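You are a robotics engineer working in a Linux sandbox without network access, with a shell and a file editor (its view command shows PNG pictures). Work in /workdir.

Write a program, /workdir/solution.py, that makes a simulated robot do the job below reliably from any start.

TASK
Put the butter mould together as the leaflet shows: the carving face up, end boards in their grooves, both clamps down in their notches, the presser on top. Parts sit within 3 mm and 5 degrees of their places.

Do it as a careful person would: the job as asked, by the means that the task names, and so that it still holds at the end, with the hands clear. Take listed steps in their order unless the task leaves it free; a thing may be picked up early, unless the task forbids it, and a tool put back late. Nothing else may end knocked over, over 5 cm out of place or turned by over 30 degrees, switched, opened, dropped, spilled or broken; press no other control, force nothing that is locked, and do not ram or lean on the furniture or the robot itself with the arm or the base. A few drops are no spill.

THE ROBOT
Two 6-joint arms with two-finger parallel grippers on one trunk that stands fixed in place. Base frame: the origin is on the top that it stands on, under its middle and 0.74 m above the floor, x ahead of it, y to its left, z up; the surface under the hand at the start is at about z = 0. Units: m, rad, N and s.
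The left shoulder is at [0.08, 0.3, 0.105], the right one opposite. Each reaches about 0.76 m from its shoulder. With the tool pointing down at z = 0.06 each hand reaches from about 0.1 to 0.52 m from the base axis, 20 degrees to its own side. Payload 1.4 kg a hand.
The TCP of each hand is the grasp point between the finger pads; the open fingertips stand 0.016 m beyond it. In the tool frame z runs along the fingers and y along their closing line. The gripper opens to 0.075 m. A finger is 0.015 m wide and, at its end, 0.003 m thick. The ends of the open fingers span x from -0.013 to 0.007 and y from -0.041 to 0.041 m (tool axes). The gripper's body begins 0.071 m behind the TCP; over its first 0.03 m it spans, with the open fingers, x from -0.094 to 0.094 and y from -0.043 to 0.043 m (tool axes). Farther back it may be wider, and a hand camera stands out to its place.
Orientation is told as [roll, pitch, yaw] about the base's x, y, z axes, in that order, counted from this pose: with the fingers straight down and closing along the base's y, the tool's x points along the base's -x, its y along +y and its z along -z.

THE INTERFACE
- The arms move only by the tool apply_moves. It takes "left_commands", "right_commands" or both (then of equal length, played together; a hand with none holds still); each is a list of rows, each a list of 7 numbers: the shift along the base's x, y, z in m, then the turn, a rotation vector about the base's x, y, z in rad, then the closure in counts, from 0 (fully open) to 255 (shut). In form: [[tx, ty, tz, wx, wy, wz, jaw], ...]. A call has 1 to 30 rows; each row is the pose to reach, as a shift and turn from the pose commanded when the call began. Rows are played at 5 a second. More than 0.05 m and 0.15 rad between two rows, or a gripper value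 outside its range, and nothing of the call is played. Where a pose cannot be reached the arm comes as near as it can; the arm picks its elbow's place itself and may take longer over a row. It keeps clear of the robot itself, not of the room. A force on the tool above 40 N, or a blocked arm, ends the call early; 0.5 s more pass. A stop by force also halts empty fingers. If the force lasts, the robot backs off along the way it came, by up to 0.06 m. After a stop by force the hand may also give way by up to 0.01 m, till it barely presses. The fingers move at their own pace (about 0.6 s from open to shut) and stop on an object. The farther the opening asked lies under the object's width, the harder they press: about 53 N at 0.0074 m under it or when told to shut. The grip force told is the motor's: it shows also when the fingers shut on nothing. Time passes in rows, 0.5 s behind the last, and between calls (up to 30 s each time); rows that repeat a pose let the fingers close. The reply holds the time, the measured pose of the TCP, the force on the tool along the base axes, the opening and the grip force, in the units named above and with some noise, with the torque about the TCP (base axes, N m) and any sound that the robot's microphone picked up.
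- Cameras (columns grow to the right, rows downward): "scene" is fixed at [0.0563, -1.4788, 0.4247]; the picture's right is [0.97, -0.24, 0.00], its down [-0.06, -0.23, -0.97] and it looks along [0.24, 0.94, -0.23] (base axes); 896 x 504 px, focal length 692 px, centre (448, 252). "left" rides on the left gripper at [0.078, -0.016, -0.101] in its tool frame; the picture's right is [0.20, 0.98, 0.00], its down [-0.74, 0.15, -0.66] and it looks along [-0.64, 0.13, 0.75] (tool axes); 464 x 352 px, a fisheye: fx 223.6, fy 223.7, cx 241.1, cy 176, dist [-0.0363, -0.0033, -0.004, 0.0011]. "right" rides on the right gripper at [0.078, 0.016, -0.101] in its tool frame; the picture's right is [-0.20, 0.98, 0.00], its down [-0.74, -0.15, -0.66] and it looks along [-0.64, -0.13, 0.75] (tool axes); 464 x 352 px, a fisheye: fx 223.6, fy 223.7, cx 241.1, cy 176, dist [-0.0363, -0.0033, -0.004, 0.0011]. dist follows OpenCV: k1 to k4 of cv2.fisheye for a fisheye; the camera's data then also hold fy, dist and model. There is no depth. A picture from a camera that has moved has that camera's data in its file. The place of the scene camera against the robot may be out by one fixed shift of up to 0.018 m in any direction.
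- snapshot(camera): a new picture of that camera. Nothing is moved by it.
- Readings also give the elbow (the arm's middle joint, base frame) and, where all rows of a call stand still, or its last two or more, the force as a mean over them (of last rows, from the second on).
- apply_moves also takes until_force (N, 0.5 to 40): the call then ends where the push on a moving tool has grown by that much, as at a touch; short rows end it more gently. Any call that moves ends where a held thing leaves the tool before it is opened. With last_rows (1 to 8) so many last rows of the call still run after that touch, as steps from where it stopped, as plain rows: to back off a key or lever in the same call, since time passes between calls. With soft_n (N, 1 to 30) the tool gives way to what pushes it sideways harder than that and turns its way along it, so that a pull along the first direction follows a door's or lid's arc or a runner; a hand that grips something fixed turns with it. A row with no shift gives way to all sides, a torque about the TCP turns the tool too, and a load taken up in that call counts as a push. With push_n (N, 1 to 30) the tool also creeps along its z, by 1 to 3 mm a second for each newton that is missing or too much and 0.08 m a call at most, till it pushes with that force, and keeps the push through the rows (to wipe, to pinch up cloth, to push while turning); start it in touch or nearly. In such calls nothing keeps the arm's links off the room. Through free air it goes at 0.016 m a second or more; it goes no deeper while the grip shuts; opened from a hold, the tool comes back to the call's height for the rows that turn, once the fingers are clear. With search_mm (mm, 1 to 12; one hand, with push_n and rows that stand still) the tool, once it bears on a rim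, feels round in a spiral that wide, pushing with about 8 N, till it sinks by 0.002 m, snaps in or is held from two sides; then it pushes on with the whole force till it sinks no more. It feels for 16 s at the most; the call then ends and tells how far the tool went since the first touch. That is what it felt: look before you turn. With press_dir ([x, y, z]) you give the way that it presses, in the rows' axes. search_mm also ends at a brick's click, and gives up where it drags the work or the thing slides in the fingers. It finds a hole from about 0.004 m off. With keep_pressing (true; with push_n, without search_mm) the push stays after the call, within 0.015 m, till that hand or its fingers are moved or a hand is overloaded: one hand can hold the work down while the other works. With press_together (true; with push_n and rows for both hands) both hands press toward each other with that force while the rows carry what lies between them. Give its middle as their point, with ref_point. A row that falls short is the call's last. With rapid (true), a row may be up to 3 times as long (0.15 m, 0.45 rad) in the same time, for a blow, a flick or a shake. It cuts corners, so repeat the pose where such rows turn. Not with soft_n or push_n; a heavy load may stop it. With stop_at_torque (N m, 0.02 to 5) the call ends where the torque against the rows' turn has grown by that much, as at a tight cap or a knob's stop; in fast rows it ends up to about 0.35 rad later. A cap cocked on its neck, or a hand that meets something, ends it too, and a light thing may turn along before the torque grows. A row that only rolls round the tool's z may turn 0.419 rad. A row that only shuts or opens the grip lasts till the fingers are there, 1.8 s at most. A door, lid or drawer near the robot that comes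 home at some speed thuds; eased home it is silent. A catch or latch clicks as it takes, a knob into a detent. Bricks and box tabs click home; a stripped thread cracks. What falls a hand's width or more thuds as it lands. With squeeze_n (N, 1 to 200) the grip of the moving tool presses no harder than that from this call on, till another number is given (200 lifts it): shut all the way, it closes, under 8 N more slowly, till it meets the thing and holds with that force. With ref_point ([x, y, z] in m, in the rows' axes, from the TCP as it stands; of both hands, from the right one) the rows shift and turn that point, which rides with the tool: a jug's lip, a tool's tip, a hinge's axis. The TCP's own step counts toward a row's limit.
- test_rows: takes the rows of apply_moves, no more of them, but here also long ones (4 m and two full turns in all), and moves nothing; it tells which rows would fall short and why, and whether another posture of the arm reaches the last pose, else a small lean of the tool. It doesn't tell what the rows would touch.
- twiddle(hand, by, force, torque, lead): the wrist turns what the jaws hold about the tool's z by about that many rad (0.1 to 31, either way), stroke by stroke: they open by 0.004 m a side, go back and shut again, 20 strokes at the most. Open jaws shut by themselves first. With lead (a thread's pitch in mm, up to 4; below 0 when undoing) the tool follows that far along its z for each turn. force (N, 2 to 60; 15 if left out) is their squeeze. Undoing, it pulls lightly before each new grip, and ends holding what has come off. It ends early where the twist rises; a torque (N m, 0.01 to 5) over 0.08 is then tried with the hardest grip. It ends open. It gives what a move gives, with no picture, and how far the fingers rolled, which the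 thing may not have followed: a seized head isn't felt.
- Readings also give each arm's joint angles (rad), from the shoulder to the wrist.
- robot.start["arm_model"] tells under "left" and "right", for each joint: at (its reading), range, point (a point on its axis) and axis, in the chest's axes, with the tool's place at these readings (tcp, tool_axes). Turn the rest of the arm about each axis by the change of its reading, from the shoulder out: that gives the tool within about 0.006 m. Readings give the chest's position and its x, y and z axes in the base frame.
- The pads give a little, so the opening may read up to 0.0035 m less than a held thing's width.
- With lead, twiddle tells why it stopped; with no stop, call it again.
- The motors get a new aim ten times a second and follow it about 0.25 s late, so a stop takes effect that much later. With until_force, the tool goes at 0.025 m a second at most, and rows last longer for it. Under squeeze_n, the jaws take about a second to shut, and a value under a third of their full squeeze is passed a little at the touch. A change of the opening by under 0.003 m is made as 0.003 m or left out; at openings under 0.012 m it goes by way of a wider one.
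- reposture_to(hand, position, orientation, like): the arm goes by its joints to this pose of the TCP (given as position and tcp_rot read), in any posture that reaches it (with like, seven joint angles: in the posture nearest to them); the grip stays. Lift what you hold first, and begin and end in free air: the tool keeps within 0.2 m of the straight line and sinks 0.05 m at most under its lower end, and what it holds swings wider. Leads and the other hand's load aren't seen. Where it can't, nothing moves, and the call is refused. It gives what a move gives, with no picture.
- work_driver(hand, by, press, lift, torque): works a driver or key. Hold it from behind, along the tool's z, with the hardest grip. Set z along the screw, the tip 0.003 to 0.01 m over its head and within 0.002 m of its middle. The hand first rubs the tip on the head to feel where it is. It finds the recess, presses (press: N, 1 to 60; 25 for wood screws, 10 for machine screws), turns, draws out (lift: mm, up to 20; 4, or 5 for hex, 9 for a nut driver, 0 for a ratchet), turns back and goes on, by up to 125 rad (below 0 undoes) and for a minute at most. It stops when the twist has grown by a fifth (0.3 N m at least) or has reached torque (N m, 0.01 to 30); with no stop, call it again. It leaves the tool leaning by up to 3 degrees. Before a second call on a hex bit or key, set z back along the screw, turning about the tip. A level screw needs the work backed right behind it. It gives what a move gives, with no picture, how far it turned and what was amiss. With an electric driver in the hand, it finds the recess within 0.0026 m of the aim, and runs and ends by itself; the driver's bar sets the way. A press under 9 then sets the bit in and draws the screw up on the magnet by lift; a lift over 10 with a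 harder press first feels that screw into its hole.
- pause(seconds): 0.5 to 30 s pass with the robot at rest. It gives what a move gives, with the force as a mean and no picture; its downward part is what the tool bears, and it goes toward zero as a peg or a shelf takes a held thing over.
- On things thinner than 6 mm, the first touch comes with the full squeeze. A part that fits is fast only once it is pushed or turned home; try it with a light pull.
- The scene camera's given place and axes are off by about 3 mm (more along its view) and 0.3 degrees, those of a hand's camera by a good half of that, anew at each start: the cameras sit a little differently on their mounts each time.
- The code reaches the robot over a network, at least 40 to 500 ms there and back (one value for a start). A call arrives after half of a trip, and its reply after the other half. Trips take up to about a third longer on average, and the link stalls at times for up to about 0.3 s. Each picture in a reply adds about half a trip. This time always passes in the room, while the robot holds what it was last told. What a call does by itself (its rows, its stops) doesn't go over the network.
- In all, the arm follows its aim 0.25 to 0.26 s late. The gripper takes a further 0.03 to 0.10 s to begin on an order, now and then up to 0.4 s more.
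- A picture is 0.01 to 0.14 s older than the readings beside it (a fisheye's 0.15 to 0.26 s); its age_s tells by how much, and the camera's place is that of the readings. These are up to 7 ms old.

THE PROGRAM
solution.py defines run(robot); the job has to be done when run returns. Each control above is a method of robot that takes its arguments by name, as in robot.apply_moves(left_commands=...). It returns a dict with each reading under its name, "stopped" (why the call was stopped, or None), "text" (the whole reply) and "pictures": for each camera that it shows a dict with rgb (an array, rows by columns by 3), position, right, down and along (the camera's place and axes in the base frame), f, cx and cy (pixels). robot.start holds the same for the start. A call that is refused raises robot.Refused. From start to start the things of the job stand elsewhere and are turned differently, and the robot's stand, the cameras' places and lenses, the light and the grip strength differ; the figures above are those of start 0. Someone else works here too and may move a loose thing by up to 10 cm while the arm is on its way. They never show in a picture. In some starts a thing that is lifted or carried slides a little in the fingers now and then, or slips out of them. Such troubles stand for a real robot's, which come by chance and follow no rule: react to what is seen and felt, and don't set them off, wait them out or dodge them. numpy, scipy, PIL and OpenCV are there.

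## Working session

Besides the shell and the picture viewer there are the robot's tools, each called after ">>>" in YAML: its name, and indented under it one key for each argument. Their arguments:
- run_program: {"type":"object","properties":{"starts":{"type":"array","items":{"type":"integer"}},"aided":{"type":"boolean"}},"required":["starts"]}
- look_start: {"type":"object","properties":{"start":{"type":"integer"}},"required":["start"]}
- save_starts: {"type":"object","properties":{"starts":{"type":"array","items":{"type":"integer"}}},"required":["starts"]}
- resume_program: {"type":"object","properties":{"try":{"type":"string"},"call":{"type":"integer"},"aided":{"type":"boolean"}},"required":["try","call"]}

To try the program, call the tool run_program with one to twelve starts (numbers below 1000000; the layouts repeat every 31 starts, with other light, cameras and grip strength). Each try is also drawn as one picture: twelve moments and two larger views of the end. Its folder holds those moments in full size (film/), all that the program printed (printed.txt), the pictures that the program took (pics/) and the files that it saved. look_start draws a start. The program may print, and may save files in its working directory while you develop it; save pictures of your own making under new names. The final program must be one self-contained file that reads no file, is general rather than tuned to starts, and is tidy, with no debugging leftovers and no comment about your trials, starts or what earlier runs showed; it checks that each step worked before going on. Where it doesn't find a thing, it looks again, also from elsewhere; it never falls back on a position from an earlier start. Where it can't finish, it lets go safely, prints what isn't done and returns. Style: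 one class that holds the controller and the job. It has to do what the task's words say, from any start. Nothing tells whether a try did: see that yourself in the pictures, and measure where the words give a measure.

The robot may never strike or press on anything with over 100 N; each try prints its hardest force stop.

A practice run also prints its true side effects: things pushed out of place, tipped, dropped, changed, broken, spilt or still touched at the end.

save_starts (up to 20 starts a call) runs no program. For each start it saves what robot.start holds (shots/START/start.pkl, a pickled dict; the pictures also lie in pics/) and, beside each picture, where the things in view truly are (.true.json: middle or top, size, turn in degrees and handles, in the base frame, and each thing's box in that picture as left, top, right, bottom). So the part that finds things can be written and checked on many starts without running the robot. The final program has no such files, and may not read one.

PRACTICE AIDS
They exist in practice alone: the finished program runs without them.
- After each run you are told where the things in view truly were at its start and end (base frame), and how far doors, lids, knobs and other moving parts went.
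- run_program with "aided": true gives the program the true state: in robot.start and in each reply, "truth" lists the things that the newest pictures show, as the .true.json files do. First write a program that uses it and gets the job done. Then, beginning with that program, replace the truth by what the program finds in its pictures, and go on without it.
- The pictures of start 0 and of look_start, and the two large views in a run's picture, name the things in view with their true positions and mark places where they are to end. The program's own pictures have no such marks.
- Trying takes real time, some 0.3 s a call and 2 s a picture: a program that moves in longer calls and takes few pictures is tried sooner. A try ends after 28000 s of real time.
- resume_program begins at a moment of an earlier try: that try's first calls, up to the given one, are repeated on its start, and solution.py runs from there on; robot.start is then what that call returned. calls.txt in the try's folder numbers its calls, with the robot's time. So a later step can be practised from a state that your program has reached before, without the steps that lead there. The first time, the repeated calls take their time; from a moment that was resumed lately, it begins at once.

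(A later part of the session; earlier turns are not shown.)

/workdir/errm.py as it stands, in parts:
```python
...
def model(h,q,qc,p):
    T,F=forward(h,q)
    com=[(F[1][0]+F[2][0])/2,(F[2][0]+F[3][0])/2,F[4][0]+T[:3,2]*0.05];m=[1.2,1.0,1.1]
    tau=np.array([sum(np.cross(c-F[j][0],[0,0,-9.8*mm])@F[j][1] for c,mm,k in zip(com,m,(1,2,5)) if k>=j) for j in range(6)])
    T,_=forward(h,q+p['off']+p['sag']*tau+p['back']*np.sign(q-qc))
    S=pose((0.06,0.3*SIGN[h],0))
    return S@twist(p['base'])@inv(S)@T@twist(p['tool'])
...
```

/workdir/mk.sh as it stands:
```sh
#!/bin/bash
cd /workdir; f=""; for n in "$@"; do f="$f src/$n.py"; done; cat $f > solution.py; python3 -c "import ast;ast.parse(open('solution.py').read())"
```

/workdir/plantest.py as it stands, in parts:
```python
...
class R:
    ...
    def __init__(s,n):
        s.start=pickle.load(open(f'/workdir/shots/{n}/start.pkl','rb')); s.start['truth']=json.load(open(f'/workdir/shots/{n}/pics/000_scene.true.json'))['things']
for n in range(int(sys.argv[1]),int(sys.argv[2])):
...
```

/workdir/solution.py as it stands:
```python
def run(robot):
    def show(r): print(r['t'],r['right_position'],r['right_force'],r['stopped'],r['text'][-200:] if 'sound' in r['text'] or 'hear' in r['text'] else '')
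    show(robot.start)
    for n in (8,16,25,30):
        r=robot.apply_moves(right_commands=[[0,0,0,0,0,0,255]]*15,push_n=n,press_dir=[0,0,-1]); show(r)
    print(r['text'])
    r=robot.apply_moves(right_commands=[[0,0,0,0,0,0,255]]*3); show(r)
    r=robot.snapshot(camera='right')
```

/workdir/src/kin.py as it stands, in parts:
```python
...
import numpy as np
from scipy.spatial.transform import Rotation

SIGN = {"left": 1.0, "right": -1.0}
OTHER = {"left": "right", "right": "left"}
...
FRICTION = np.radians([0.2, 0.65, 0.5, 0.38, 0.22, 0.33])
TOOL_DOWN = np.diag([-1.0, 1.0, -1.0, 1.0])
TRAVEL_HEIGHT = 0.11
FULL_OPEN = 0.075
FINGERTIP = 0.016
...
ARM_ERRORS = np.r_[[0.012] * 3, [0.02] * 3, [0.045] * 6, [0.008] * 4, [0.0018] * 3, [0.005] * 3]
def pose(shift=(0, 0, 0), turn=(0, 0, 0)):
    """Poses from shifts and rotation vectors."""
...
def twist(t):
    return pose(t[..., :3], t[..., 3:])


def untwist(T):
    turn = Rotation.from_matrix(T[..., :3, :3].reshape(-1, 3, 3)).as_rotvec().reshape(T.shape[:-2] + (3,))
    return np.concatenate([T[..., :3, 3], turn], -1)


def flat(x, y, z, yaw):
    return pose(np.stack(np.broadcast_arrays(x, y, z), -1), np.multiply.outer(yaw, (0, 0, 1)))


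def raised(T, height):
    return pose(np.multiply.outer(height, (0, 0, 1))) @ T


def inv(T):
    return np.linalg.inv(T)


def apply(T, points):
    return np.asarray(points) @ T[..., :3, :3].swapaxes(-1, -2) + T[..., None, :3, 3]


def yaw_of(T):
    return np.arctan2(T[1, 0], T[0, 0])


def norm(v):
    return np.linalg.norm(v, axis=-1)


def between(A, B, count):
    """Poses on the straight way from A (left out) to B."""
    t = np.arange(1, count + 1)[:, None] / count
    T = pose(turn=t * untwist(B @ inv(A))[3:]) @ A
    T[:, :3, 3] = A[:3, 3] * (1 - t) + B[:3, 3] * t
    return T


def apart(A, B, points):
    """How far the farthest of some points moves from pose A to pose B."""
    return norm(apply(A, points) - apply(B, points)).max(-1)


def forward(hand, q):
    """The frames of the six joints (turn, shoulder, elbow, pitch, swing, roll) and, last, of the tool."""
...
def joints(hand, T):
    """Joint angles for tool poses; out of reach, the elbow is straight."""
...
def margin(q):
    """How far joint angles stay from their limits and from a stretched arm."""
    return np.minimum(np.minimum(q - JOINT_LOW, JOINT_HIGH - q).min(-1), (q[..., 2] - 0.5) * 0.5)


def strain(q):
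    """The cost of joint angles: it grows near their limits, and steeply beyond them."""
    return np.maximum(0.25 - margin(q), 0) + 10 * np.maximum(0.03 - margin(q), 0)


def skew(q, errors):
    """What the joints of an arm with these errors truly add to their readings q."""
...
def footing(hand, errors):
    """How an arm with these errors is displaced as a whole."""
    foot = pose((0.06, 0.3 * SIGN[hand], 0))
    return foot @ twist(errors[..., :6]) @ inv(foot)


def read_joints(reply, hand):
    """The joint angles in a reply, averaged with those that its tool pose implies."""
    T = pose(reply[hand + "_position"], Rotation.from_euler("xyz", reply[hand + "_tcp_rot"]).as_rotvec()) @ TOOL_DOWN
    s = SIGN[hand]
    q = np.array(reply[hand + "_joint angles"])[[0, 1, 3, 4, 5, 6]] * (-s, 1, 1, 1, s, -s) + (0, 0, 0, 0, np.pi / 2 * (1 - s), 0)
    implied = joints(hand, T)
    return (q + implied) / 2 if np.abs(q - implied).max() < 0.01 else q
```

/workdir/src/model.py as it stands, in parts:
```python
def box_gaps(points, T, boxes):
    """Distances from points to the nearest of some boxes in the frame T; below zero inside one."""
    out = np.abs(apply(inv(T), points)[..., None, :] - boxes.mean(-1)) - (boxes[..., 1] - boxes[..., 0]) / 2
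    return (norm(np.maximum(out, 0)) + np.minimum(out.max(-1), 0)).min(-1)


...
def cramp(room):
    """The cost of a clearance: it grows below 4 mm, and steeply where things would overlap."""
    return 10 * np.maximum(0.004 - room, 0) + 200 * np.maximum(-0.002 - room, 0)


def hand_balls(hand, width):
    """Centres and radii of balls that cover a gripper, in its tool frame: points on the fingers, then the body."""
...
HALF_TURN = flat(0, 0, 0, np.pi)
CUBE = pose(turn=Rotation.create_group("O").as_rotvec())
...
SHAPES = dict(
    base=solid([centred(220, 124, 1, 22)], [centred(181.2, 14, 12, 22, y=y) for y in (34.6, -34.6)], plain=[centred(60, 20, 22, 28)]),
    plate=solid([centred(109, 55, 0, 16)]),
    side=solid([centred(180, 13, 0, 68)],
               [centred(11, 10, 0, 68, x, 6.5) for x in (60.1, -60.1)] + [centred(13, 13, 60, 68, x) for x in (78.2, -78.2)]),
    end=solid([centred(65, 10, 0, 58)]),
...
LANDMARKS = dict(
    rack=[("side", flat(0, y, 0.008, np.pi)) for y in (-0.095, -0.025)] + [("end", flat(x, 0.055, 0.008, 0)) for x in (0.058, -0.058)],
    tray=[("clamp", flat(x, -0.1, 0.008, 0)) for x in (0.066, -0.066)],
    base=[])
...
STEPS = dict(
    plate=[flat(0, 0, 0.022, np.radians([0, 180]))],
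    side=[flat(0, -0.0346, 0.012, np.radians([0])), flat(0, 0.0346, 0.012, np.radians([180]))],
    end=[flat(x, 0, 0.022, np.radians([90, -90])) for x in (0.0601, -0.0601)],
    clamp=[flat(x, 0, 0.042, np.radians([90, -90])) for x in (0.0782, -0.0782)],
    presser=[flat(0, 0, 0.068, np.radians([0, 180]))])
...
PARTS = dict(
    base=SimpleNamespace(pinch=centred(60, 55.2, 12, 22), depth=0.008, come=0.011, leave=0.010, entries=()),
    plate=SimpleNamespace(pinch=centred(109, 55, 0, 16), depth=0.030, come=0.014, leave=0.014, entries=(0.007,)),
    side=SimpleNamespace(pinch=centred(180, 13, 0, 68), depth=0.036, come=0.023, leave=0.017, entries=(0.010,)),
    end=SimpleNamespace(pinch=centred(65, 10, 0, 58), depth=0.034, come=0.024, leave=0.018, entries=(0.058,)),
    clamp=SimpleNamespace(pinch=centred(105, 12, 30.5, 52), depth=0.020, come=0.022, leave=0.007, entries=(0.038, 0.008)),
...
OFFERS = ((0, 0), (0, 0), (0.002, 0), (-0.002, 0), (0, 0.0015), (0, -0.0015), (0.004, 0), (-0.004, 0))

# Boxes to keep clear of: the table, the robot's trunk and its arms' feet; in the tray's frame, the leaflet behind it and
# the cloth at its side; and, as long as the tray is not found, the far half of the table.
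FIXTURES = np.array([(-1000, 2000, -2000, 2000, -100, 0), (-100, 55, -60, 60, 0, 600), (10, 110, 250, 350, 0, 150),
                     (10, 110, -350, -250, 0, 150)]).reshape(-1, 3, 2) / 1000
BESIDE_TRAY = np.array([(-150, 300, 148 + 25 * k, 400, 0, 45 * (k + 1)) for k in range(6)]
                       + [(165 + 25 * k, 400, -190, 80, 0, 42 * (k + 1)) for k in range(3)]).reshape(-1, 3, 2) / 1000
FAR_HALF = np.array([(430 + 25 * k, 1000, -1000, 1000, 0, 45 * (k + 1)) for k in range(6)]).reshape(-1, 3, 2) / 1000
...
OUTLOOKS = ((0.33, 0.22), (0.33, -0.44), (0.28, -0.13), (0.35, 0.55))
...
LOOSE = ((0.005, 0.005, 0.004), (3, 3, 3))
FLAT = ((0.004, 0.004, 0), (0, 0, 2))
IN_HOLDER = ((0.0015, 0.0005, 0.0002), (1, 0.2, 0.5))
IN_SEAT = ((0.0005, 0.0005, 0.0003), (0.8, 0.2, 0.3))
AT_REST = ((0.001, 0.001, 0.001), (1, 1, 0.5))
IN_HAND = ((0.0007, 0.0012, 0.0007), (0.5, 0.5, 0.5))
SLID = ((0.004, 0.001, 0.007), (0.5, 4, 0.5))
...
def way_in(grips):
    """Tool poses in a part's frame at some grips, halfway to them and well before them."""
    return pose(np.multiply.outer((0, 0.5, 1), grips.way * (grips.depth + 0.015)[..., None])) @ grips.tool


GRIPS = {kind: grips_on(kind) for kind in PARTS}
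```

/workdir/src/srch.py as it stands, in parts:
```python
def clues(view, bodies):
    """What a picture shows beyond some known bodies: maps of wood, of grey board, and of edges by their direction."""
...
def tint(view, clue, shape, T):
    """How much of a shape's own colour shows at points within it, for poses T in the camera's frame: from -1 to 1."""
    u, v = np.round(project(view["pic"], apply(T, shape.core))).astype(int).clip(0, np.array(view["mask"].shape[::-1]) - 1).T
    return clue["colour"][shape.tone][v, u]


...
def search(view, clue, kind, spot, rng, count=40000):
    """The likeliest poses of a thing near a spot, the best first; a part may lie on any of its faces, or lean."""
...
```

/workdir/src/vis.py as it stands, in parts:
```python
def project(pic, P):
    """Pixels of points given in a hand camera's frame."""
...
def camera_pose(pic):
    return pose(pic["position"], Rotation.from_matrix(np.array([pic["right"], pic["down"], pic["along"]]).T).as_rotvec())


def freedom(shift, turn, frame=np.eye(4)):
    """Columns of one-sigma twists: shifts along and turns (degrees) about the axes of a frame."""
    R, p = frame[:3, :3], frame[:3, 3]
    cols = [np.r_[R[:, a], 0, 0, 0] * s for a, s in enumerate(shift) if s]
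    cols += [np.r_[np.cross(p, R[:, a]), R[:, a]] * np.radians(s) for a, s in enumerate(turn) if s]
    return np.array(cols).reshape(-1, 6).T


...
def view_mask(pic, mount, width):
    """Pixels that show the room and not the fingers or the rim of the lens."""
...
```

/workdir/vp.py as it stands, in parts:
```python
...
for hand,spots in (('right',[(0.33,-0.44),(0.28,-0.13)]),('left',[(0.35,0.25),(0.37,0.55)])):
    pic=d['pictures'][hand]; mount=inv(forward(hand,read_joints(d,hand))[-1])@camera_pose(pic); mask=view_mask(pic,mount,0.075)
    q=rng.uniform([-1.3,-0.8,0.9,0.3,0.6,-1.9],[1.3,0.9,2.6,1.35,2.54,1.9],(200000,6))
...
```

```bash
cd /workdir && cat > src/ctl.py <<'E'


class ButterMould:
    """The controller of both arms and the job itself. A step that goes wrong raises RuntimeError."""

    def __init__(self, robot):
        self.robot = robot
        self.rng = np.random.default_rng(0)
        self.arms = {}
        for hand in SIGN:
            q, lens = read_joints(robot.start, hand), robot.start["pictures"][hand]
            self.arms[hand] = SimpleNamespace(
                q=q, goal=q, aim=forward(hand, q)[-1], astray=True, bias=np.zeros(6), jaw=0, width=robot.start[hand + "_width"],
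                lens=lens, mount=inv(forward(hand, q)[-1]) @ camera_pose(lens), errors=np.zeros(len(ARM_ERRORS)), fix=np.eye(4),
                held=None, grip=None, grasp=None, anchor=None)
        self.sightings, self.stations, self.doubt = [], np.zeros((0, 3)), np.diag(np.tile(ARM_ERRORS, 2) ** 2)
        self.things, self.lookouts, self.scenery = [], [], (np.eye(4), FAR_HALF)
        for kind, holders in LANDMARKS.items():
            mark = self.add(kind)
            for part, place in holders:
                self.add(part, mark, place)
        self.add("presser")
        self.add("plate")
        self.base, self.base_spot = self.all("base")[0], None

    # ---- the things on the table

    def add(self, kind, home=None, place=None):
        """Lists a thing. Its home is the landmark that it rests on, and its place there is known if it stands in a holder or seat."""
        self.things.append(SimpleNamespace(number=len(self.things), kind=kind, T=np.eye(4) if place is None else place, home=home, place=place,
                                           seen=False, lost=home is None, station=None, touched=True, failures=0))
        return self.things[-1]

    def all(self, kind):
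        return [t for t in self.things if t.kind == kind]

    def firm_on(self, mark):
        """The parts that stand in a landmark's holders or seats."""
        return [t for t in self.things if t.home is mark and t.place is not None]

    def holder(self, thing):
        """The hand that holds a thing, if any."""
        return next((hand for hand, arm in self.arms.items() if arm.held is thing), None)

    def move(self, mark, T):
        """Takes a landmark, and all that rests on it, to be elsewhere."""
        shift = T @ inv(mark.T)
        for t in self.things:
            if t is mark or t.home is mark:
                t.T = shift @ t.T

    def lose(self, thing):
        thing.lost, thing.touched, thing.home, thing.place = True, True, None, None

    def rest(self, thing, T):
        """Notes where a part is seen, on which landmark, and whether it sits in a seat."""
        thing.T, thing.seen, thing.lost = T, True, False
        if thing.place is not None and apart(T, thing.home.T @ thing.place, SHAPES[thing.kind].corners) < 0.004:
            return
        middle = apply(T, [SHAPES[thing.kind].middle]) * (1, 1, 0) + (0, 0, 0.004)
        marks = [m for m in self.things if m.kind in LANDMARKS and m.seen and box_gaps(middle, m.T, SHAPES[m.kind].boxes) < 0]
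        thing.home, thing.place = next(iter(marks), None), None
        for seat in np.concatenate(STEPS[thing.kind]):
            if thing.home is self.base and apart(T, self.base.T @ seat, SHAPES[thing.kind].corners) < 0.004:
                thing.place = seat

    # ---- the arms' true geometry

    def tool(self, hand, q=None):
        """The true pose of the tool for joint readings (the latest ones if none are given)."""
        arm = self.arms[hand]
        q = arm.q if q is None else q
        return arm.fix @ footing(hand, arm.errors) @ forward(hand, q + skew(q, arm.errors))[-1]

    def solve(self, hand, T):
        """The joint readings at which the tool is truly at T."""
        arm = self.arms[hand]
        q = true = joints(hand, inv(arm.fix @ footing(hand, arm.errors)) @ T)
        for _ in range(3):
            q = true - skew(q, arm.errors)
        return q

    def mount(self, hand):
        """The camera's true pose in the tool frame."""
        return self.arms[hand].mount @ twist(self.arms[hand].errors[16:])

    def in_hand(self, hand):
        """The pose of the held part in the tool frame."""
        return self.mount(hand) @ self.arms[hand].grasp

    def carry(self):
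        """Brings the poses of held parts up to date."""
        for hand, arm in self.arms.items():
            if arm.held is not None:
                arm.held.T = self.tool(hand) @ self.in_hand(hand)

    def misfits(self, hand, sightings, errors, stations):
        """Twists from the camera poses that were seen to those that arm errors and landmark stations predict."""
        q, seen, at = (np.array([getattr(s, key) for s in sightings]) for key in ("q", "camera", "station"))
        errors, stations = errors[..., None, :], stations[..., at, :]
        camera = footing(hand, errors) @ forward(hand, q + skew(q, errors))[-1] @ self.arms[hand].mount @ twist(errors[..., 16:])
        return untwist(inv(flat(stations[..., 0], stations[..., 1], 0, stations[..., 2]) @ seen) @ camera)

    def slopes(self, hand, sightings):
        """The misfits of one arm's sightings, and their derivatives by all arm errors and stations."""
        errors, n, step = self.arms[hand].errors, len(ARM_ERRORS), 1e-5
        by_arm = self.misfits(hand, sightings, errors + step * np.eye(n + 1, n, -1), self.stations)
        by_station = self.misfits(hand, sightings, errors, self.stations + step * np.eye(3)[:, None])
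        J = np.zeros((len(sightings), 6, 2 * n + self.stations.size))
        first = n * list(SIGN).index(hand)
        J[:, :, first:first + n] = np.moveaxis(by_arm[1:] - by_arm[0], 0, -1) / step
        for i, s in enumerate(sightings):
            J[i, :, 2 * n + 3 * s.station:][:, :3] = (by_station[:, i] - by_arm[0, i]).T / step
        return by_arm[0], J

    def calibrate(self):
        """Fits the errors of both arms and the stations of the landmarks to all sightings."""
        n, before = len(ARM_ERRORS), self.stations.copy()
        for turn in range(3):
            H = np.diag(np.r_[np.tile(ARM_ERRORS, 2) ** -2.0, np.ones(self.stations.size)])
            g = H @ np.concatenate([arm.errors for arm in self.arms.values()] + [np.zeros(self.stations.size)])
            for hand in SIGN:
                own = [s for s in self.sightings if s.hand == hand]
                if own:
                    misfit, J = self.slopes(hand, own)
                    weight = np.array([s.weight for s in own])
                    misfit, J = (weight @ misfit[..., None])[..., 0], weight @ J
                    trust = 1 / np.sqrt(1 + norm(misfit) ** 2 / 16)
                    if turn == 0 and own[-1] is self.sightings[-1]:
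                        trust[-1] = 1
                    misfit, J = (misfit * trust[:, None]).ravel(), (J * trust[:, None, None]).reshape(-1, len(g))
                    H, g = H + J.T @ J, g + J.T @ misfit
            self.doubt = inv(H)
            step = -self.doubt @ g
            for k, arm in enumerate(self.arms.values()):
                arm.errors = arm.errors + step[k * n:(k + 1) * n]
            self.stations = self.stations + step[2 * n:].reshape(-1, 3)
        for mark in self.things:
            if mark.station is not None:
                (x0, y0, yaw0), (x, y, yaw) = before[mark.station], self.stations[mark.station]
                self.move(mark, flat(x, y, 0, yaw) @ inv(flat(x0, y0, 0, yaw0)) @ mark.T)

    # ---- moving

    def note(self, reply):
        """Takes the readings from a reply, and notices a part that has left the fingers."""
        for hand, arm in self.arms.items():
            arm.q, arm.width = read_joints(reply, hand), reply[hand + "_width"]
        self.carry()
        for hand, arm in self.arms.items():
            if arm.held is not None and arm.width < arm.grip.width - 0.007:
                thing, arm.held = arm.held, None
                self.lose(thing)
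                raise RuntimeError(f"the {thing.kind} slipped out of the {hand} hand")

    def take_over(self, hand):
        """Commands an arm to where it is believed to be commanded, so that its commanded pose is known."""
        arm = self.arms[hand]
        angles = Rotation.from_matrix((arm.aim @ TOOL_DOWN)[:3, :3]).as_euler("xyz")
        arm.astray = False
        self.note(self.robot.reposture_to(hand=hand, position=arm.aim[:3, 3].tolist(), orientation=angles.tolist()))

    def play(self, hand, way, opening=None):
        """Sends the arm through joint readings, adding rows where a step would be too long."""
        arm = self.arms[hand]
        if opening is not None:
            arm.jaw = float(np.clip(255 * (1 - opening / FULL_OPEN), 0, 255))
        way, poses = np.array(way) + arm.bias, []
        for q0, q1 in zip([joints(hand, arm.aim), *way], way):
            fine = forward(hand, np.linspace(q0, q1, 9))[-1]
            pace = max(norm(np.diff(fine[:, :3, 3], axis=0)).max() / 0.035, norm(untwist(inv(fine[:-1]) @ fine[1:])[:, 3:]).max() / 0.125)
            poses += list(forward(hand, np.linspace(q0, q1, int(8 * pace) + 2)[1:])[-1])
        poses = np.array(poses)
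        while len(poses):
            turns = untwist(poses[:30] @ inv(arm.aim))[:, 3:]
            count = int(np.argmax(np.r_[norm(turns) > 1.7, True]))
            rows = np.c_[poses[:count, :3, 3] - arm.aim[:3, 3], turns[:count], [arm.jaw] * count]
            reply = self.robot.apply_moves(**{hand + "_commands": rows.tolist()})
            arm.aim, poses = poses[count - 1], poses[count:]
            if reply["stopped"]:
                arm.aim, arm.bias, arm.astray = forward(hand, read_joints(reply, hand))[-1], np.zeros(6), True
            arm.goal = joints(hand, arm.aim) - arm.bias
            self.note(reply)
            if reply["stopped"]:
                raise RuntimeError(f"the {hand} arm was stopped: {reply['stopped']}")

    def line(self, hand, T, step=0.01):
        """Joint readings on the straight way from the tool's goal to T."""
        A = self.tool(hand, self.arms[hand].goal)
        return list(self.solve(hand, between(A, T, int(apart(A, T, 0.06 * np.eye(3)) / step) + 1)))

    @staticmethod
    def shake(q, count=10, first=2.2, last=0.6):
        """A tremble about joint readings, or along a way of them, which frees the joints from their friction."""
        return list(q + (np.linspace(first, last, count) * (-1) ** np.arange(count))[:, None] * FRICTION)

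    def off(self, hand, T):
        """How far the underside of the held part, or else a fingertip, is from where it would be with the tool at T."""
        held = self.arms[hand].held
        points = [(0, y, FINGERTIP) for y in (-0.02, 0.02)] if held is None else apply(self.in_hand(hand), SHAPES[held.kind].corners[::2])
        return apart(self.tool(hand), T, points)

    def settle(self, hand, T, within, rounds):
        """Brings the tool to T in free air, learning by how much the arm has to be sent beyond it."""
        arm = self.arms[hand]
        way, q = self.line(hand, T), self.solve(hand, T)
        for _ in range(rounds):
            self.play(hand, way + self.shake(q) + [q, q])
            arm.bias, way = np.clip(arm.bias + 0.5 * (q - arm.q), -0.03, 0.03), []
            if self.off(hand, T) < within:
                break

    # ---- keeping clear

    def balls(self, hand, q):
        """Centres and radii of balls that cover a hand and what it holds, and, as the last ten, its arm."""
        arm = self.arms[hand]
        centres, radii = hand_balls(hand, arm.width)
        if arm.held is not None:
            skin = apply(self.in_hand(hand), SHAPES[arm.held.kind].skin)
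            centres, radii = np.r_[centres, skin], np.r_[radii, np.zeros(len(skin))]
        frames = [arm.fix @ footing(hand, arm.errors) @ F for F in forward(hand, q + skew(q, arm.errors))]
        links = [np.linspace(frames[k][..., :3, 3], frames[k + 1][..., :3, 3], 5, axis=-2) for k in (1, 2)]
        return np.concatenate([apply(frames[-1], centres)] + links, -2), np.r_[radii, [0.048] * 10]

    def room(self, centres, radii, without=None, floor=0.0):
        """The clearance, up to 5 cm, of sets of balls from the table and from all that stands on it."""
        things = [(t.T, SHAPES[t.kind].boxes) for t in self.things if t.seen and t is not without and not self.holder(t)]
        radii = np.broadcast_to(radii, centres.shape[:-1])
        gap = np.minimum(centres[..., 2] - radii - floor, 0.05)
        for T, boxes in [(np.eye(4), box[None]) for box in FIXTURES] + [self.scenery] + things:
            bounds = np.stack([boxes[..., 0].min(0), boxes[..., 1].max(0)], -1)[None]
            near = box_gaps(centres, T, bounds) - radii < gap
            gap[near] = np.minimum(gap[near], box_gaps(centres[near], T, boxes) - radii[near])
        return gap.min(-1)

    def gaps(self, hand, q):
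        """The clearance of an arm on its travels, at each of some joint readings."""
        centres, radii = self.balls(hand, q)
        others, sizes = self.balls(OTHER[hand], self.arms[OTHER[hand]].q)
        between_arms = (cdist(centres.reshape(-1, 3), others) - sizes).min(1).reshape(len(q), -1) - radii
        return np.minimum(self.room(centres[:, :-10], radii[:-10], floor=TRAVEL_HEIGHT - 0.045), between_arms.min(1))

    def ascent(self, hand, q):
        """Joint readings on the way straight up from q to travelling height; the tool leans where the arm runs out of reach."""
        T = raised(self.tool(hand, q), np.arange(0, 0.2, 0.015))[:, None]
        leans = np.linspace(0, 0.9, 31)
        leaned = pose(turn=np.outer(leans, (np.sin(q[0]), -np.cos(q[0]), 0))) @ T
        leaned[..., :3, 3] = T[..., :3, 3]
        ways = self.solve(hand, leaned)
        way = ways[np.arange(len(ways)), np.argmax(np.minimum(margin(ways), 0.03) - 0.01 * leans, 1)]
        way[0] = q
        centres, radii = self.balls(hand, way)
        lowest = (centres[..., 2] - radii)[:, :-10].min(1)
        return list(way[:np.argmax(np.minimum(lowest, TRAVEL_HEIGHT)) + 1])

    def route(self, hand, start, goal):
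        """Waypoints, if any are needed, of a clear way between two sets of joint readings."""
        levers = np.array([0.35, 0.35, 0.3, 0.25, 0.2, 0.12])
        nodes, known = np.array([start, goal]), {}
        ends = self.gaps(hand, nodes)

        def clear(i, j):
            if (i, j) not in known:
                q = np.linspace(nodes[i], nodes[j], int(norm((nodes[i] - nodes[j]) * levers) / 0.015) + 2)
                asked = np.minimum(0.03, (ends[:, None] - 0.003 + 0.15 * norm((q - nodes[:2, None]) * levers)).min(0))
                known[i, j] = (self.gaps(hand, q) >= asked).all()
            return known[i, j]

        if clear(0, 1):
            return []
        for spread in (0.12, 0.25, 0.5):
            t = self.rng.uniform(-0.3, 1.3, (500, 1)).clip(0, 1)
            q = start * (1 - t) + goal * t + spread * self.rng.normal(size=(500, 6)) * (0.4, 1, 1, 1, 0.4, 0.2)
            q = q[margin(q) > 0.05]
            nodes, known = np.r_[nodes[:2], q[self.gaps(hand, q) > 0.035][:100] if len(q) else q], {}
            length = norm((nodes[:, None] - nodes) * levers)
            total = length[0, 2:, None] + length[2:, 2:] + length[2:, 1]
            for i, j in np.transpose(np.unravel_index(np.argsort(total, None), total.shape)) + 2:
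                if len(known) < 300 and clear(0, i) and clear(j, 1) and clear(i, j):
                    return [nodes[i], nodes[j]]
        raise RuntimeError(f"there is no clear way for the {hand} arm")

    def travel(self, hand, goal):
        """Lifts a hand to travelling height and takes it to joint readings up there."""
        arm = self.arms[hand]
        rise = self.ascent(hand, arm.goal)
        if arm.astray:
            self.play(hand, rise)
            self.take_over(hand)
            rise = rise[-1:]
        way = [*rise, rise[-1], *self.route(hand, rise[-1], goal), goal, goal]
        arm.bias = np.zeros(6)
        self.play(hand, way)

    def park(self, hand):
        """Draws a hand back, high and to its own side."""
        rest = np.array([0.6 * SIGN[hand], -0.5, 1.9, 1.1, np.pi / 2, 0.0])
        if np.abs(self.arms[hand].goal - rest).max() > 0.01:
            self.travel(hand, rest)

    def approach(self, hand, thing, target):
        """Brings the tool down to the pose that target() gives, looking at a thing from high up and again from there."""
        for turn in range(4):
            way = self.ascent(hand, self.solve(hand, target()))[::-1]
            if turn and self.off(hand, self.tool(hand, way[0])) < 0.03:
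                self.play(hand, way + way[-1:])
                return self.look(hand, thing)
            self.travel(hand, way[0])
            self.look(hand, thing)
        raise RuntimeError(f"the {hand} hand does not get over the {thing.kind}")
E
cat > src/see.py <<'E'

    # ---- seeing

    def snap(self, hand):
        """A picture of a hand's camera, with what is needed to measure in it."""
        arm = self.arms[hand]
        pic = self.robot.snapshot(camera=hand)["pictures"][hand]
        C, mask = self.tool(hand) @ self.mount(hand), view_mask(pic, self.mount(hand), arm.width)
        centres, radii = hand_balls(OTHER[hand], self.arms[OTHER[hand]].width)
        for P, radius in zip(apply(inv(C) @ self.tool(OTHER[hand]), centres), radii + 0.007):
            if P[2] > 0.03:
                cv2.circle(mask, np.round(project(pic, P)).astype(int).tolist(), round(pic["f"] * radius / norm(P)), 0, -1)
        return dict(hand=hand, pic=pic, image=pic["rgb"].astype(np.float32), mask=mask, C=C)

    def screens(self, view, without=()):
        """The things that are known, as bodies that hide others in a picture."""
        arm = self.arms[view["hand"]]
        return [dict(kind=t.kind, T=arm.grasp if t is arm.held else t.T, held=t is arm.held, hides=True)
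                for t in self.things if t.seen and not t.lost and t not in without]

    def camera_freedom(self, hand, C, mark, T):
        """One-sigma twists by which a camera may be off against a landmark at T."""
        spread = np.diag(np.r_[[0.001] * 3, [0.004] * 3] ** 2)
        if len(self.stations):
            x, y, yaw = self.stations[mark.station or 0]
            J = self.slopes(hand, [SimpleNamespace(q=self.arms[hand].q, camera=inv(flat(x, y, 0, yaw)) @ C, station=mark.station or 0)])[1][0]
            J[:, 2 * len(ARM_ERRORS):] *= mark.station is not None
            spread += J @ self.doubt @ J.T
        else:
            spread += np.diag(np.r_[[0.015] * 3, [0.05] * 3] ** 2)
        if mark.touched:
            moved = freedom(*FLAT, inv(C) @ T)
            spread += moved @ moved.T
        return np.linalg.cholesky(spread)

    def fit_camera(self, view, mark, T, parts):
        """Fits the camera to a landmark at T and to parts that stand firm on it."""
        hand = view["hand"]
        C = inv(self.arms[hand].fix) @ self.tool(hand) @ self.mount(hand)
        free = self.camera_freedom(hand, C, mark, T)
        slack = freedom(*(IN_SEAT if mark is self.base else IN_HOLDER))
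        bodies = [dict(kind=mark.kind, T=T)] + [dict(kind=t.kind, T=T @ t.place, free=slack) for t in parts]
        result = fit(dict(view, C=C), bodies + self.screens(view, [mark] + self.firm_on(mark)), free)
        self.saw(view, bodies, result, "camera")
        return result and dict(result, spread=free @ result["cov"][:6, :6] @ free.T)

    def locate(self, view, mark):
        """Places the camera against a landmark and calibrates by that; True if it matched, None if too little of it shows."""
        hand, arm, parts, odd = view["hand"], self.arms[view["hand"]], self.firm_on(mark), []
        while True:
            result = self.fit_camera(view, mark, mark.T, parts)
            if result is None:
                return None
            match, cover = result["match"][:len(parts) + 1], result["cover"][:len(parts) + 1]
            worst = np.argmin(np.where(cover > 8, match, 1))
            if worst == 0 or match[worst] > 0.6 or cover[worst] <= 8:
                break
            odd.append(parts.pop(worst - 1))
        if cover.sum() < 20 or match @ cover < 0.73 * cover.sum():
            return False if cover.sum() > 30 else None
        for t, T in zip(parts, result["T"][1:]):
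            t.T, t.seen = T, True
        if mark.touched or norm(result["u"][:6]) > 5:
            mark.station, mark.touched = len(self.stations), False
            self.stations = np.r_[self.stations, [(*mark.T[:2, 3], yaw_of(mark.T))]]
        floor = freedom([0.0003] * 3, [0.1] * 3, inv(self.mount(hand)))
        seen, weight = inv(mark.T) @ result["C"], inv(np.linalg.cholesky(4 * result["spread"] + floor @ floor.T))
        self.sightings.append(SimpleNamespace(hand=hand, q=arm.q, camera=seen, station=mark.station, weight=weight))
        self.calibrate()
        view["C"] = mark.T @ seen
        arm.fix = view["C"] @ inv(self.tool(hand) @ self.mount(hand)) @ arm.fix
        self.carry()
        for t in odd:
            self.check(view, t)
        return True

    def refit(self, view, thing, T, slacks, frame=np.eye(4)):
        """Fits one part, starting from T; a wider slack counts only where it fits clearly better."""
        best = SimpleNamespace(T=T, match=0.0, cover=0.0, score=-np.inf, slack=None)
        for slack in slacks:
            body = dict(kind=thing.kind, T=T, free=freedom(*slack, frame))
            result = fit(view, [body] + self.screens(view, [thing]), tries=150, rivals=5)
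            self.saw(view, [body], result, "part")
            if result and (best.slack is None or (result["score"] > best.score + 2.5 and result["match"][0] > min(best.match + 0.15, 0.85))):
                best = SimpleNamespace(T=result["T"][0], match=result["match"][0], cover=result["cover"][0], score=result["score"], slack=slack)
        return best

    def check(self, view, thing):
        """Measures a standing part; True if it matched. One that should show well and does not is lost."""
        found = self.refit(view, thing, thing.T, (AT_REST, LOOSE))
        if found.match > 0.7 and found.cover > 6:
            self.rest(thing, self.face_up(view, thing, found.T))
            return True
        if found.match < 0.5 and found.cover > 15:
            self.lose(thing)
        return False

    def face_up(self, view, thing, T):
        """The pose of a part, turned over if it is the plate and the face that shows belies it."""
        if thing.kind != "plate":
            return T
        shape, P = SHAPES["plate"], inv(view["C"]) @ T
        eye = inv(P)[:3, 3] - shape.middle
        if abs(eye[2]) < 0.5 * norm(eye):
            return T
        x, y = np.meshgrid(np.linspace(0.032, 0.048, 12), np.linspace(-0.009, 0.009, 12))
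        spreads = []
        for end in (1, -1):
            uv = project(view["pic"], apply(P, np.stack([end * x, y, np.full(x.shape, shape.size[2] * (eye[2] > 0))], -1))).astype(np.float32)
            if cv2.remap(view["mask"], uv, None, cv2.INTER_NEAREST).all():
                light = np.log(cv2.remap(view["image"], uv, None, cv2.INTER_LINEAR).sum(-1) + 10)
                spreads.append((light - light.mean(1, keepdims=True)).std())
        self.trace(f"  carving {np.round(spreads, 3)} eye {eye}")
        if spreads and (np.mean(spreads) > 0.035) != (eye[2] > 0):
            return T @ pose(2 * shape.middle, (np.pi, 0, 0))
        return T

    def check_grasp(self, view):
        """Measures where the held part sits in the fingers, in which it may have slid."""
        hand, arm = view["hand"], self.arms[view["hand"]]
        pads = inv(self.mount(hand) @ arm.anchor) @ pose((0, 0, FINGERTIP - arm.grip.depth / 2))
        found = self.refit(view, arm.held, view["C"] @ arm.anchor, (IN_HAND, SLID), pads)
        if found.match > 0.6:
            arm.grasp = inv(view["C"]) @ found.T
        if found.slack is SLID:
            self.trace(f"  slid {untwist(inv(arm.anchor) @ arm.grasp) * np.r_[[1000] * 3, [57.3] * 3]}")
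            arm.anchor = arm.grasp
        self.carry()

    def look(self, hand, thing):
        """Measures a thing, and what the hand holds, in a new picture."""
        arm, view = self.arms[hand], self.snap(hand)
        if arm.held is not None:
            self.check_grasp(view)
        if self.holder(thing) == OTHER[hand]:
            found = self.refit(view, thing, thing.T, (AT_REST, LOOSE))
            if found.match < 0.7:
                raise RuntimeError(f"the {thing.kind} is not seen in the other hand")
            arm.fix = thing.T @ inv(found.T) @ arm.fix
        elif thing is not arm.held:
            mark = thing if thing.kind in LANDMARKS else thing.home
            located = mark is not None and self.locate(view, mark)
            if thing.lost or not (located if thing is mark else self.check(view, thing)):
                if thing.place is None or located or thing.failures:
                    self.lose(thing)
                else:
                    self.lose(mark)
                raise RuntimeError(f"the {thing.kind} is not where it was")

    # ---- finding things

    def viewpoint(self, hand, spot):
        """Joint readings, high over the table and unlike earlier ones, from which the camera sees the land around a spot best."""
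        arm = self.arms[hand]
        land = np.array([(*(spot + step), 0) for step in product(np.linspace(-0.2, 0.2, 7), repeat=2) if np.hypot(*step) < 0.22])
        q = self.rng.uniform((-1.4, -0.8, 0.9, 0.3, 0.6, -1.9), (1.4, 0.9, 2.6, 1.35, 2.54, 1.9), (60000, 6))
        T = self.tool(hand, q)
        C = T @ self.mount(hand)
        fit_for = (T[:, 2, 3] > 0.2) & (np.abs(T[:, 0, 3] - 0.25) < 0.12) & (C[:, 2, 2] < -0.2)
        q, C = q[fit_for], C[fit_for]
        mask = view_mask(arm.lens, self.mount(hand), arm.width)
        local = apply(inv(C), land)
        uv = np.round(project(arm.lens, local)).astype(int).clip(0, np.array(mask.shape[::-1]) - 1)
        grain = norm(local) ** 2 / C[:, 2, 3, None] / arm.lens["f"]
        score = (mask[uv[..., 1], uv[..., 0]] * np.minimum(1, 0.0015 / grain)).mean(1) - 0.02 * np.abs(q - arm.q).max(1)
        for earlier in self.lookouts[-8:]:
            score -= 0.2 * np.exp(-(norm(C[:, :3, 3] - earlier[:3]) / 0.1) ** 2 - (norm(spot - earlier[3:]) / 0.1) ** 2)
        best = np.argsort(-score)[:100]
        best = best[np.argmax(np.minimum(self.gaps(hand, q[best]), 0.035))]
        self.lookouts.append(np.r_[C[best, :3, 3], spot])
        return q[best]

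    def discover_landmark(self, view, clue, mark, spot):
        """Looks for a lost landmark in a picture, with the parts in its holders."""
        guesses = search(view, clue, mark.kind, spot, self.rng) + [mark.T] * mark.seen
        turns = flat(0, 0, 0, np.radians((0, 180) if mark is self.base else (0, 90, 180, 270)))
        parts, best = self.firm_on(mark), (-np.inf, None)
        for T in (np.array(guesses).reshape(-1, 1, 4, 4) @ turns).reshape(-1, 4, 4):
            result = self.fit_camera(view, mark, T, parts) if mark is not self.base or not mark.seen or (inv(mark.T) @ T)[0, 0] > 0 else None
            if result is None or result["match"][0] < 0.75 or result["cover"][0] < (60 if mark is self.base else 20) * (not parts or mark is not self.base):
                continue
            good = (result["match"] > 0.7) & (result["cover"] > 8)
            if good[1:].sum() >= len(parts) / 2 and tint(view, clue, SHAPES[mark.kind], inv(result["C"]) @ T).mean() > 0.1:
                best = max(best, (result["score"], T), key=lambda pair: pair[0])
        if best[1] is not None:
            self.move(mark, best[1])
            if self.locate(view, mark):
                if mark.kind == "tray" and not mark.seen:
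                    self.scenery = (mark.T, BESIDE_TRAY)
                mark.seen, mark.lost = True, False

    def discover_part(self, view, clue, thing, spot):
        """Looks for a lost part in a picture."""
        shape = SHAPES[thing.kind]
        flips = pose(shape.middle) @ pose(turn=np.pi * np.eye(4, 3, -1)) @ pose(-shape.middle)
        guesses = [T @ flip for T in search(view, clue, thing.kind, spot, self.rng) for flip in flips[:4 if thing.kind == "side" else 1]]
        fits = [self.refit(view, thing, T, [LOOSE]) for T in guesses + [thing.T] * thing.seen]
        for found in sorted(fits, key=lambda found: -found.score):
            colour = tint(view, clue, shape, inv(view["C"]) @ found.T).mean()
            room = self.room(apply(found.T, shape.skin), 0.0, thing)
            self.trace(f"  {thing.kind}? match {found.match:.2f} cover {found.cover:.0f} score {found.score:.0f} colour {colour:.2f} room {room * 1000:.0f}")
            if found.match > 0.75 and found.cover > 0.3 * len(shape.mid) * (0.5 if thing.kind == "presser" else 0.8) and colour > -0.1 and -0.01 < room < 0.02:
                if thing.kind in ("end", "plate") and found.T[2, 2] < 0:
                    found.T = found.T @ flips[1]
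                return self.rest(thing, self.face_up(view, thing, found.T))

    def missing(self):
        """The lost things that the job needs."""
        return [t for t in self.things if t.lost and (t.kind in PARTS or self.firm_on(t))]

    def survey(self, spot):
        """Looks at the table around a spot from high up: checks what is known there and seeks what is missing."""
        hand = "left" if spot[1] > 0.05 else "right"
        self.park(OTHER[hand])
        if self.arms[hand].held is None:
            self.arms[hand].jaw = 0
        self.travel(hand, self.viewpoint(hand, np.array(spot)))
        view = self.snap(hand)
        distance = {t.number: norm(t.T[:2, 3] - spot) for t in self.things}
        near = [t for t in self.things if t.seen and not t.lost and not self.holder(t) and distance[t.number] < 0.3]
        for mark in sorted((t for t in near if t.kind in LANDMARKS), key=lambda t: -distance[t.number]):
            if self.locate(view, mark) is False and distance[mark.number] < 0.15:
                self.lose(mark)
        for thing in near:
            if thing.kind not in LANDMARKS and thing.place is None and distance[thing.number] < 0.2:
                self.check(view, thing)
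        for kind in (*LANDMARKS, "presser", "side", "plate", "clamp", "end"):
            for thing in self.missing():
                if thing.kind == kind and (kind in LANDMARKS or thing.seen or self.all("tray")[0].seen):
                    discover = self.discover_landmark if kind in LANDMARKS else self.discover_part
                    discover(view, clues(view, self.screens(view)), thing, spot)
                    self.trace(f"{'no' if thing.lost else 'FOUND'} {thing.kind} {untwist(thing.T) * np.r_[[1000] * 3, [57.3] * 3]}")

    def find(self):
        """Seeks the missing things, first where they were last seen, then all over the table, again from other viewpoints."""
        for _ in range(3):
            for thing in self.missing():
                if thing.lost and thing.seen:
                    self.survey(thing.T[:2, 3])
            for spot in OUTLOOKS:
                if not self.missing():
                    return
                self.survey(spot)
        if self.missing():
            raise LookupError("not found: " + ", ".join(t.kind for t in self.missing()))

    def saw(self, view, bodies, result, what):
        pass

    def trace(self, text, hand=None, T=None):
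        pass
E
cat > src/job.py <<'E'

    # ---- choosing grips

    def taking(self, hand, thing):
        """The cost of each grip on a thing, as it lies, for one hand."""
        grips = GRIPS[thing.kind]
        T = thing.T @ way_in(grips)
        cost = grips.cost + strain(self.solve(hand, T)).max(0)
        fair = cost < 1.5
        centres, radii = hand_balls(hand, grips.opening[fair])
        cost[fair] += cramp(self.room(apply(T[:, fair], centres), radii, thing).min(0))
        return np.where(fair, cost, np.inf)

    def placing(self, hand, kind, seats, tools):
        """The cost for one hand of lowering a part to poses in the room, with the tool at poses in the part's frame."""
        T = seats[..., None, :, :] @ tools
        return np.maximum(strain(self.solve(hand, T)), strain(self.solve(hand, raised(T, PARTS[kind].entries[0] + 0.015))))

    def seating(self, hand, kind, seats):
        """The cost of each grip for bringing a part to the best of some seats."""
        grips = GRIPS[kind]
        cost = np.full(len(grips), np.inf)
        cost[grips.top] = self.placing(hand, kind, self.base.T @ seats, grips.tool[grips.top]).min(0)
        return cost

    def receiving(self, giver, kind, tool, width, seats):
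        """The cost of each grip by which the other hand may take a part from a hand that holds it with its tool at a pose."""
        grips = GRIPS[kind]
        centres, radii = hand_balls(giver, width + np.array([0, PARTS[kind].leave]))
        own, sizes = hand_balls(OTHER[giver], grips.opening[grips.top])
        own = apply(way_in(grips[grips.top]), own)
        gap = (cdist(own.reshape(-1, 3), apply(tool, centres).reshape(-1, 3)) - np.tile(radii, 2)).min(1).reshape(own.shape[:-1]) - sizes
        cost = grips.cost + np.minimum(self.seating(OTHER[giver], kind, seats), np.where(grips.top, 0.6, np.inf))
        cost[grips.top] += cramp(gap.min((0, 2)) - 0.014)
        return np.where(grips.top, cost, np.inf)

    def choose(self, thing, seats):
        """The cheapest way to bring a part to one of some seats, at once or by way of the other hand: cost, hand and grip."""
        grips, ways = GRIPS[thing.kind], []
        take = {hand: self.taking(hand, thing) + min(0.04 * thing.failures, 0.2) * self.rng.random(len(grips)) for hand in SIGN}
        for hand in SIGN:
            cost = take[hand] + self.seating(hand, thing.kind, seats)
            ways.append((cost.min(), hand, grips[cost.argmin()]))
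        if min(way[0] for way in ways) > 0.9:
            for hand in SIGN:
                for i in np.argsort(take[hand])[:30:2]:
                    onward = self.receiving(hand, thing.kind, grips.tool[i], grips.width[i], seats).min()
                    ways.append((take[hand][i] + 0.9 + min(onward, 1 + 0.5 * (not grips.top[i])), hand, grips[i]))
        return min(ways, key=lambda way: way[0])

    def open_seats(self, kind):
        """The seats of a kind of part that are still empty."""
        places = [t.place[:3, 3] for t in self.firm_on(self.base) if t.kind == kind]
        return [seat for seat in STEPS[kind] if all(norm(seat[0, :3, 3] - place) > 0.01 for place in places)]

    def unseated(self, kind):
        return [t for t in self.all(kind) if t not in self.firm_on(self.base)]

    # ---- taking hold and letting go

    def take(self, hand, thing, grip):
        """Grips a thing where it is seen just before."""
        arm, planned = self.arms[hand], thing.T

        def before(distance):
            return thing.T @ pose(grip.way * distance) @ grip.tool

        def target():
            if apart(planned, thing.T, SHAPES[thing.kind].corners) > 0.025:
                raise RuntimeError(f"the {thing.kind} lies otherwise than was thought")
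            return before(grip.depth + 0.015)

        arm.jaw = 255 * (1 - grip.opening / FULL_OPEN)
        self.approach(hand, thing, target)
        back = target()
        self.settle(hand, before(grip.depth + 0.004), 0.002, 2)
        way = self.solve(hand, between(before(grip.depth + 0.004), before(0), 6))
        self.play(hand, self.shake(way, 6, 1.2, 1.2) + self.shake(way[-1], 6, 1.6) + [way[-1]])
        self.trace("at grip", hand, before(0))
        if self.off(hand, before(0)) > 0.005:
            self.play(hand, self.line(hand, back))
            raise RuntimeError(f"the fingers met something on their way to the {thing.kind}")
        self.play(hand, [way[-1]] * 4, 0)
        self.trace("gripped", hand, before(0))
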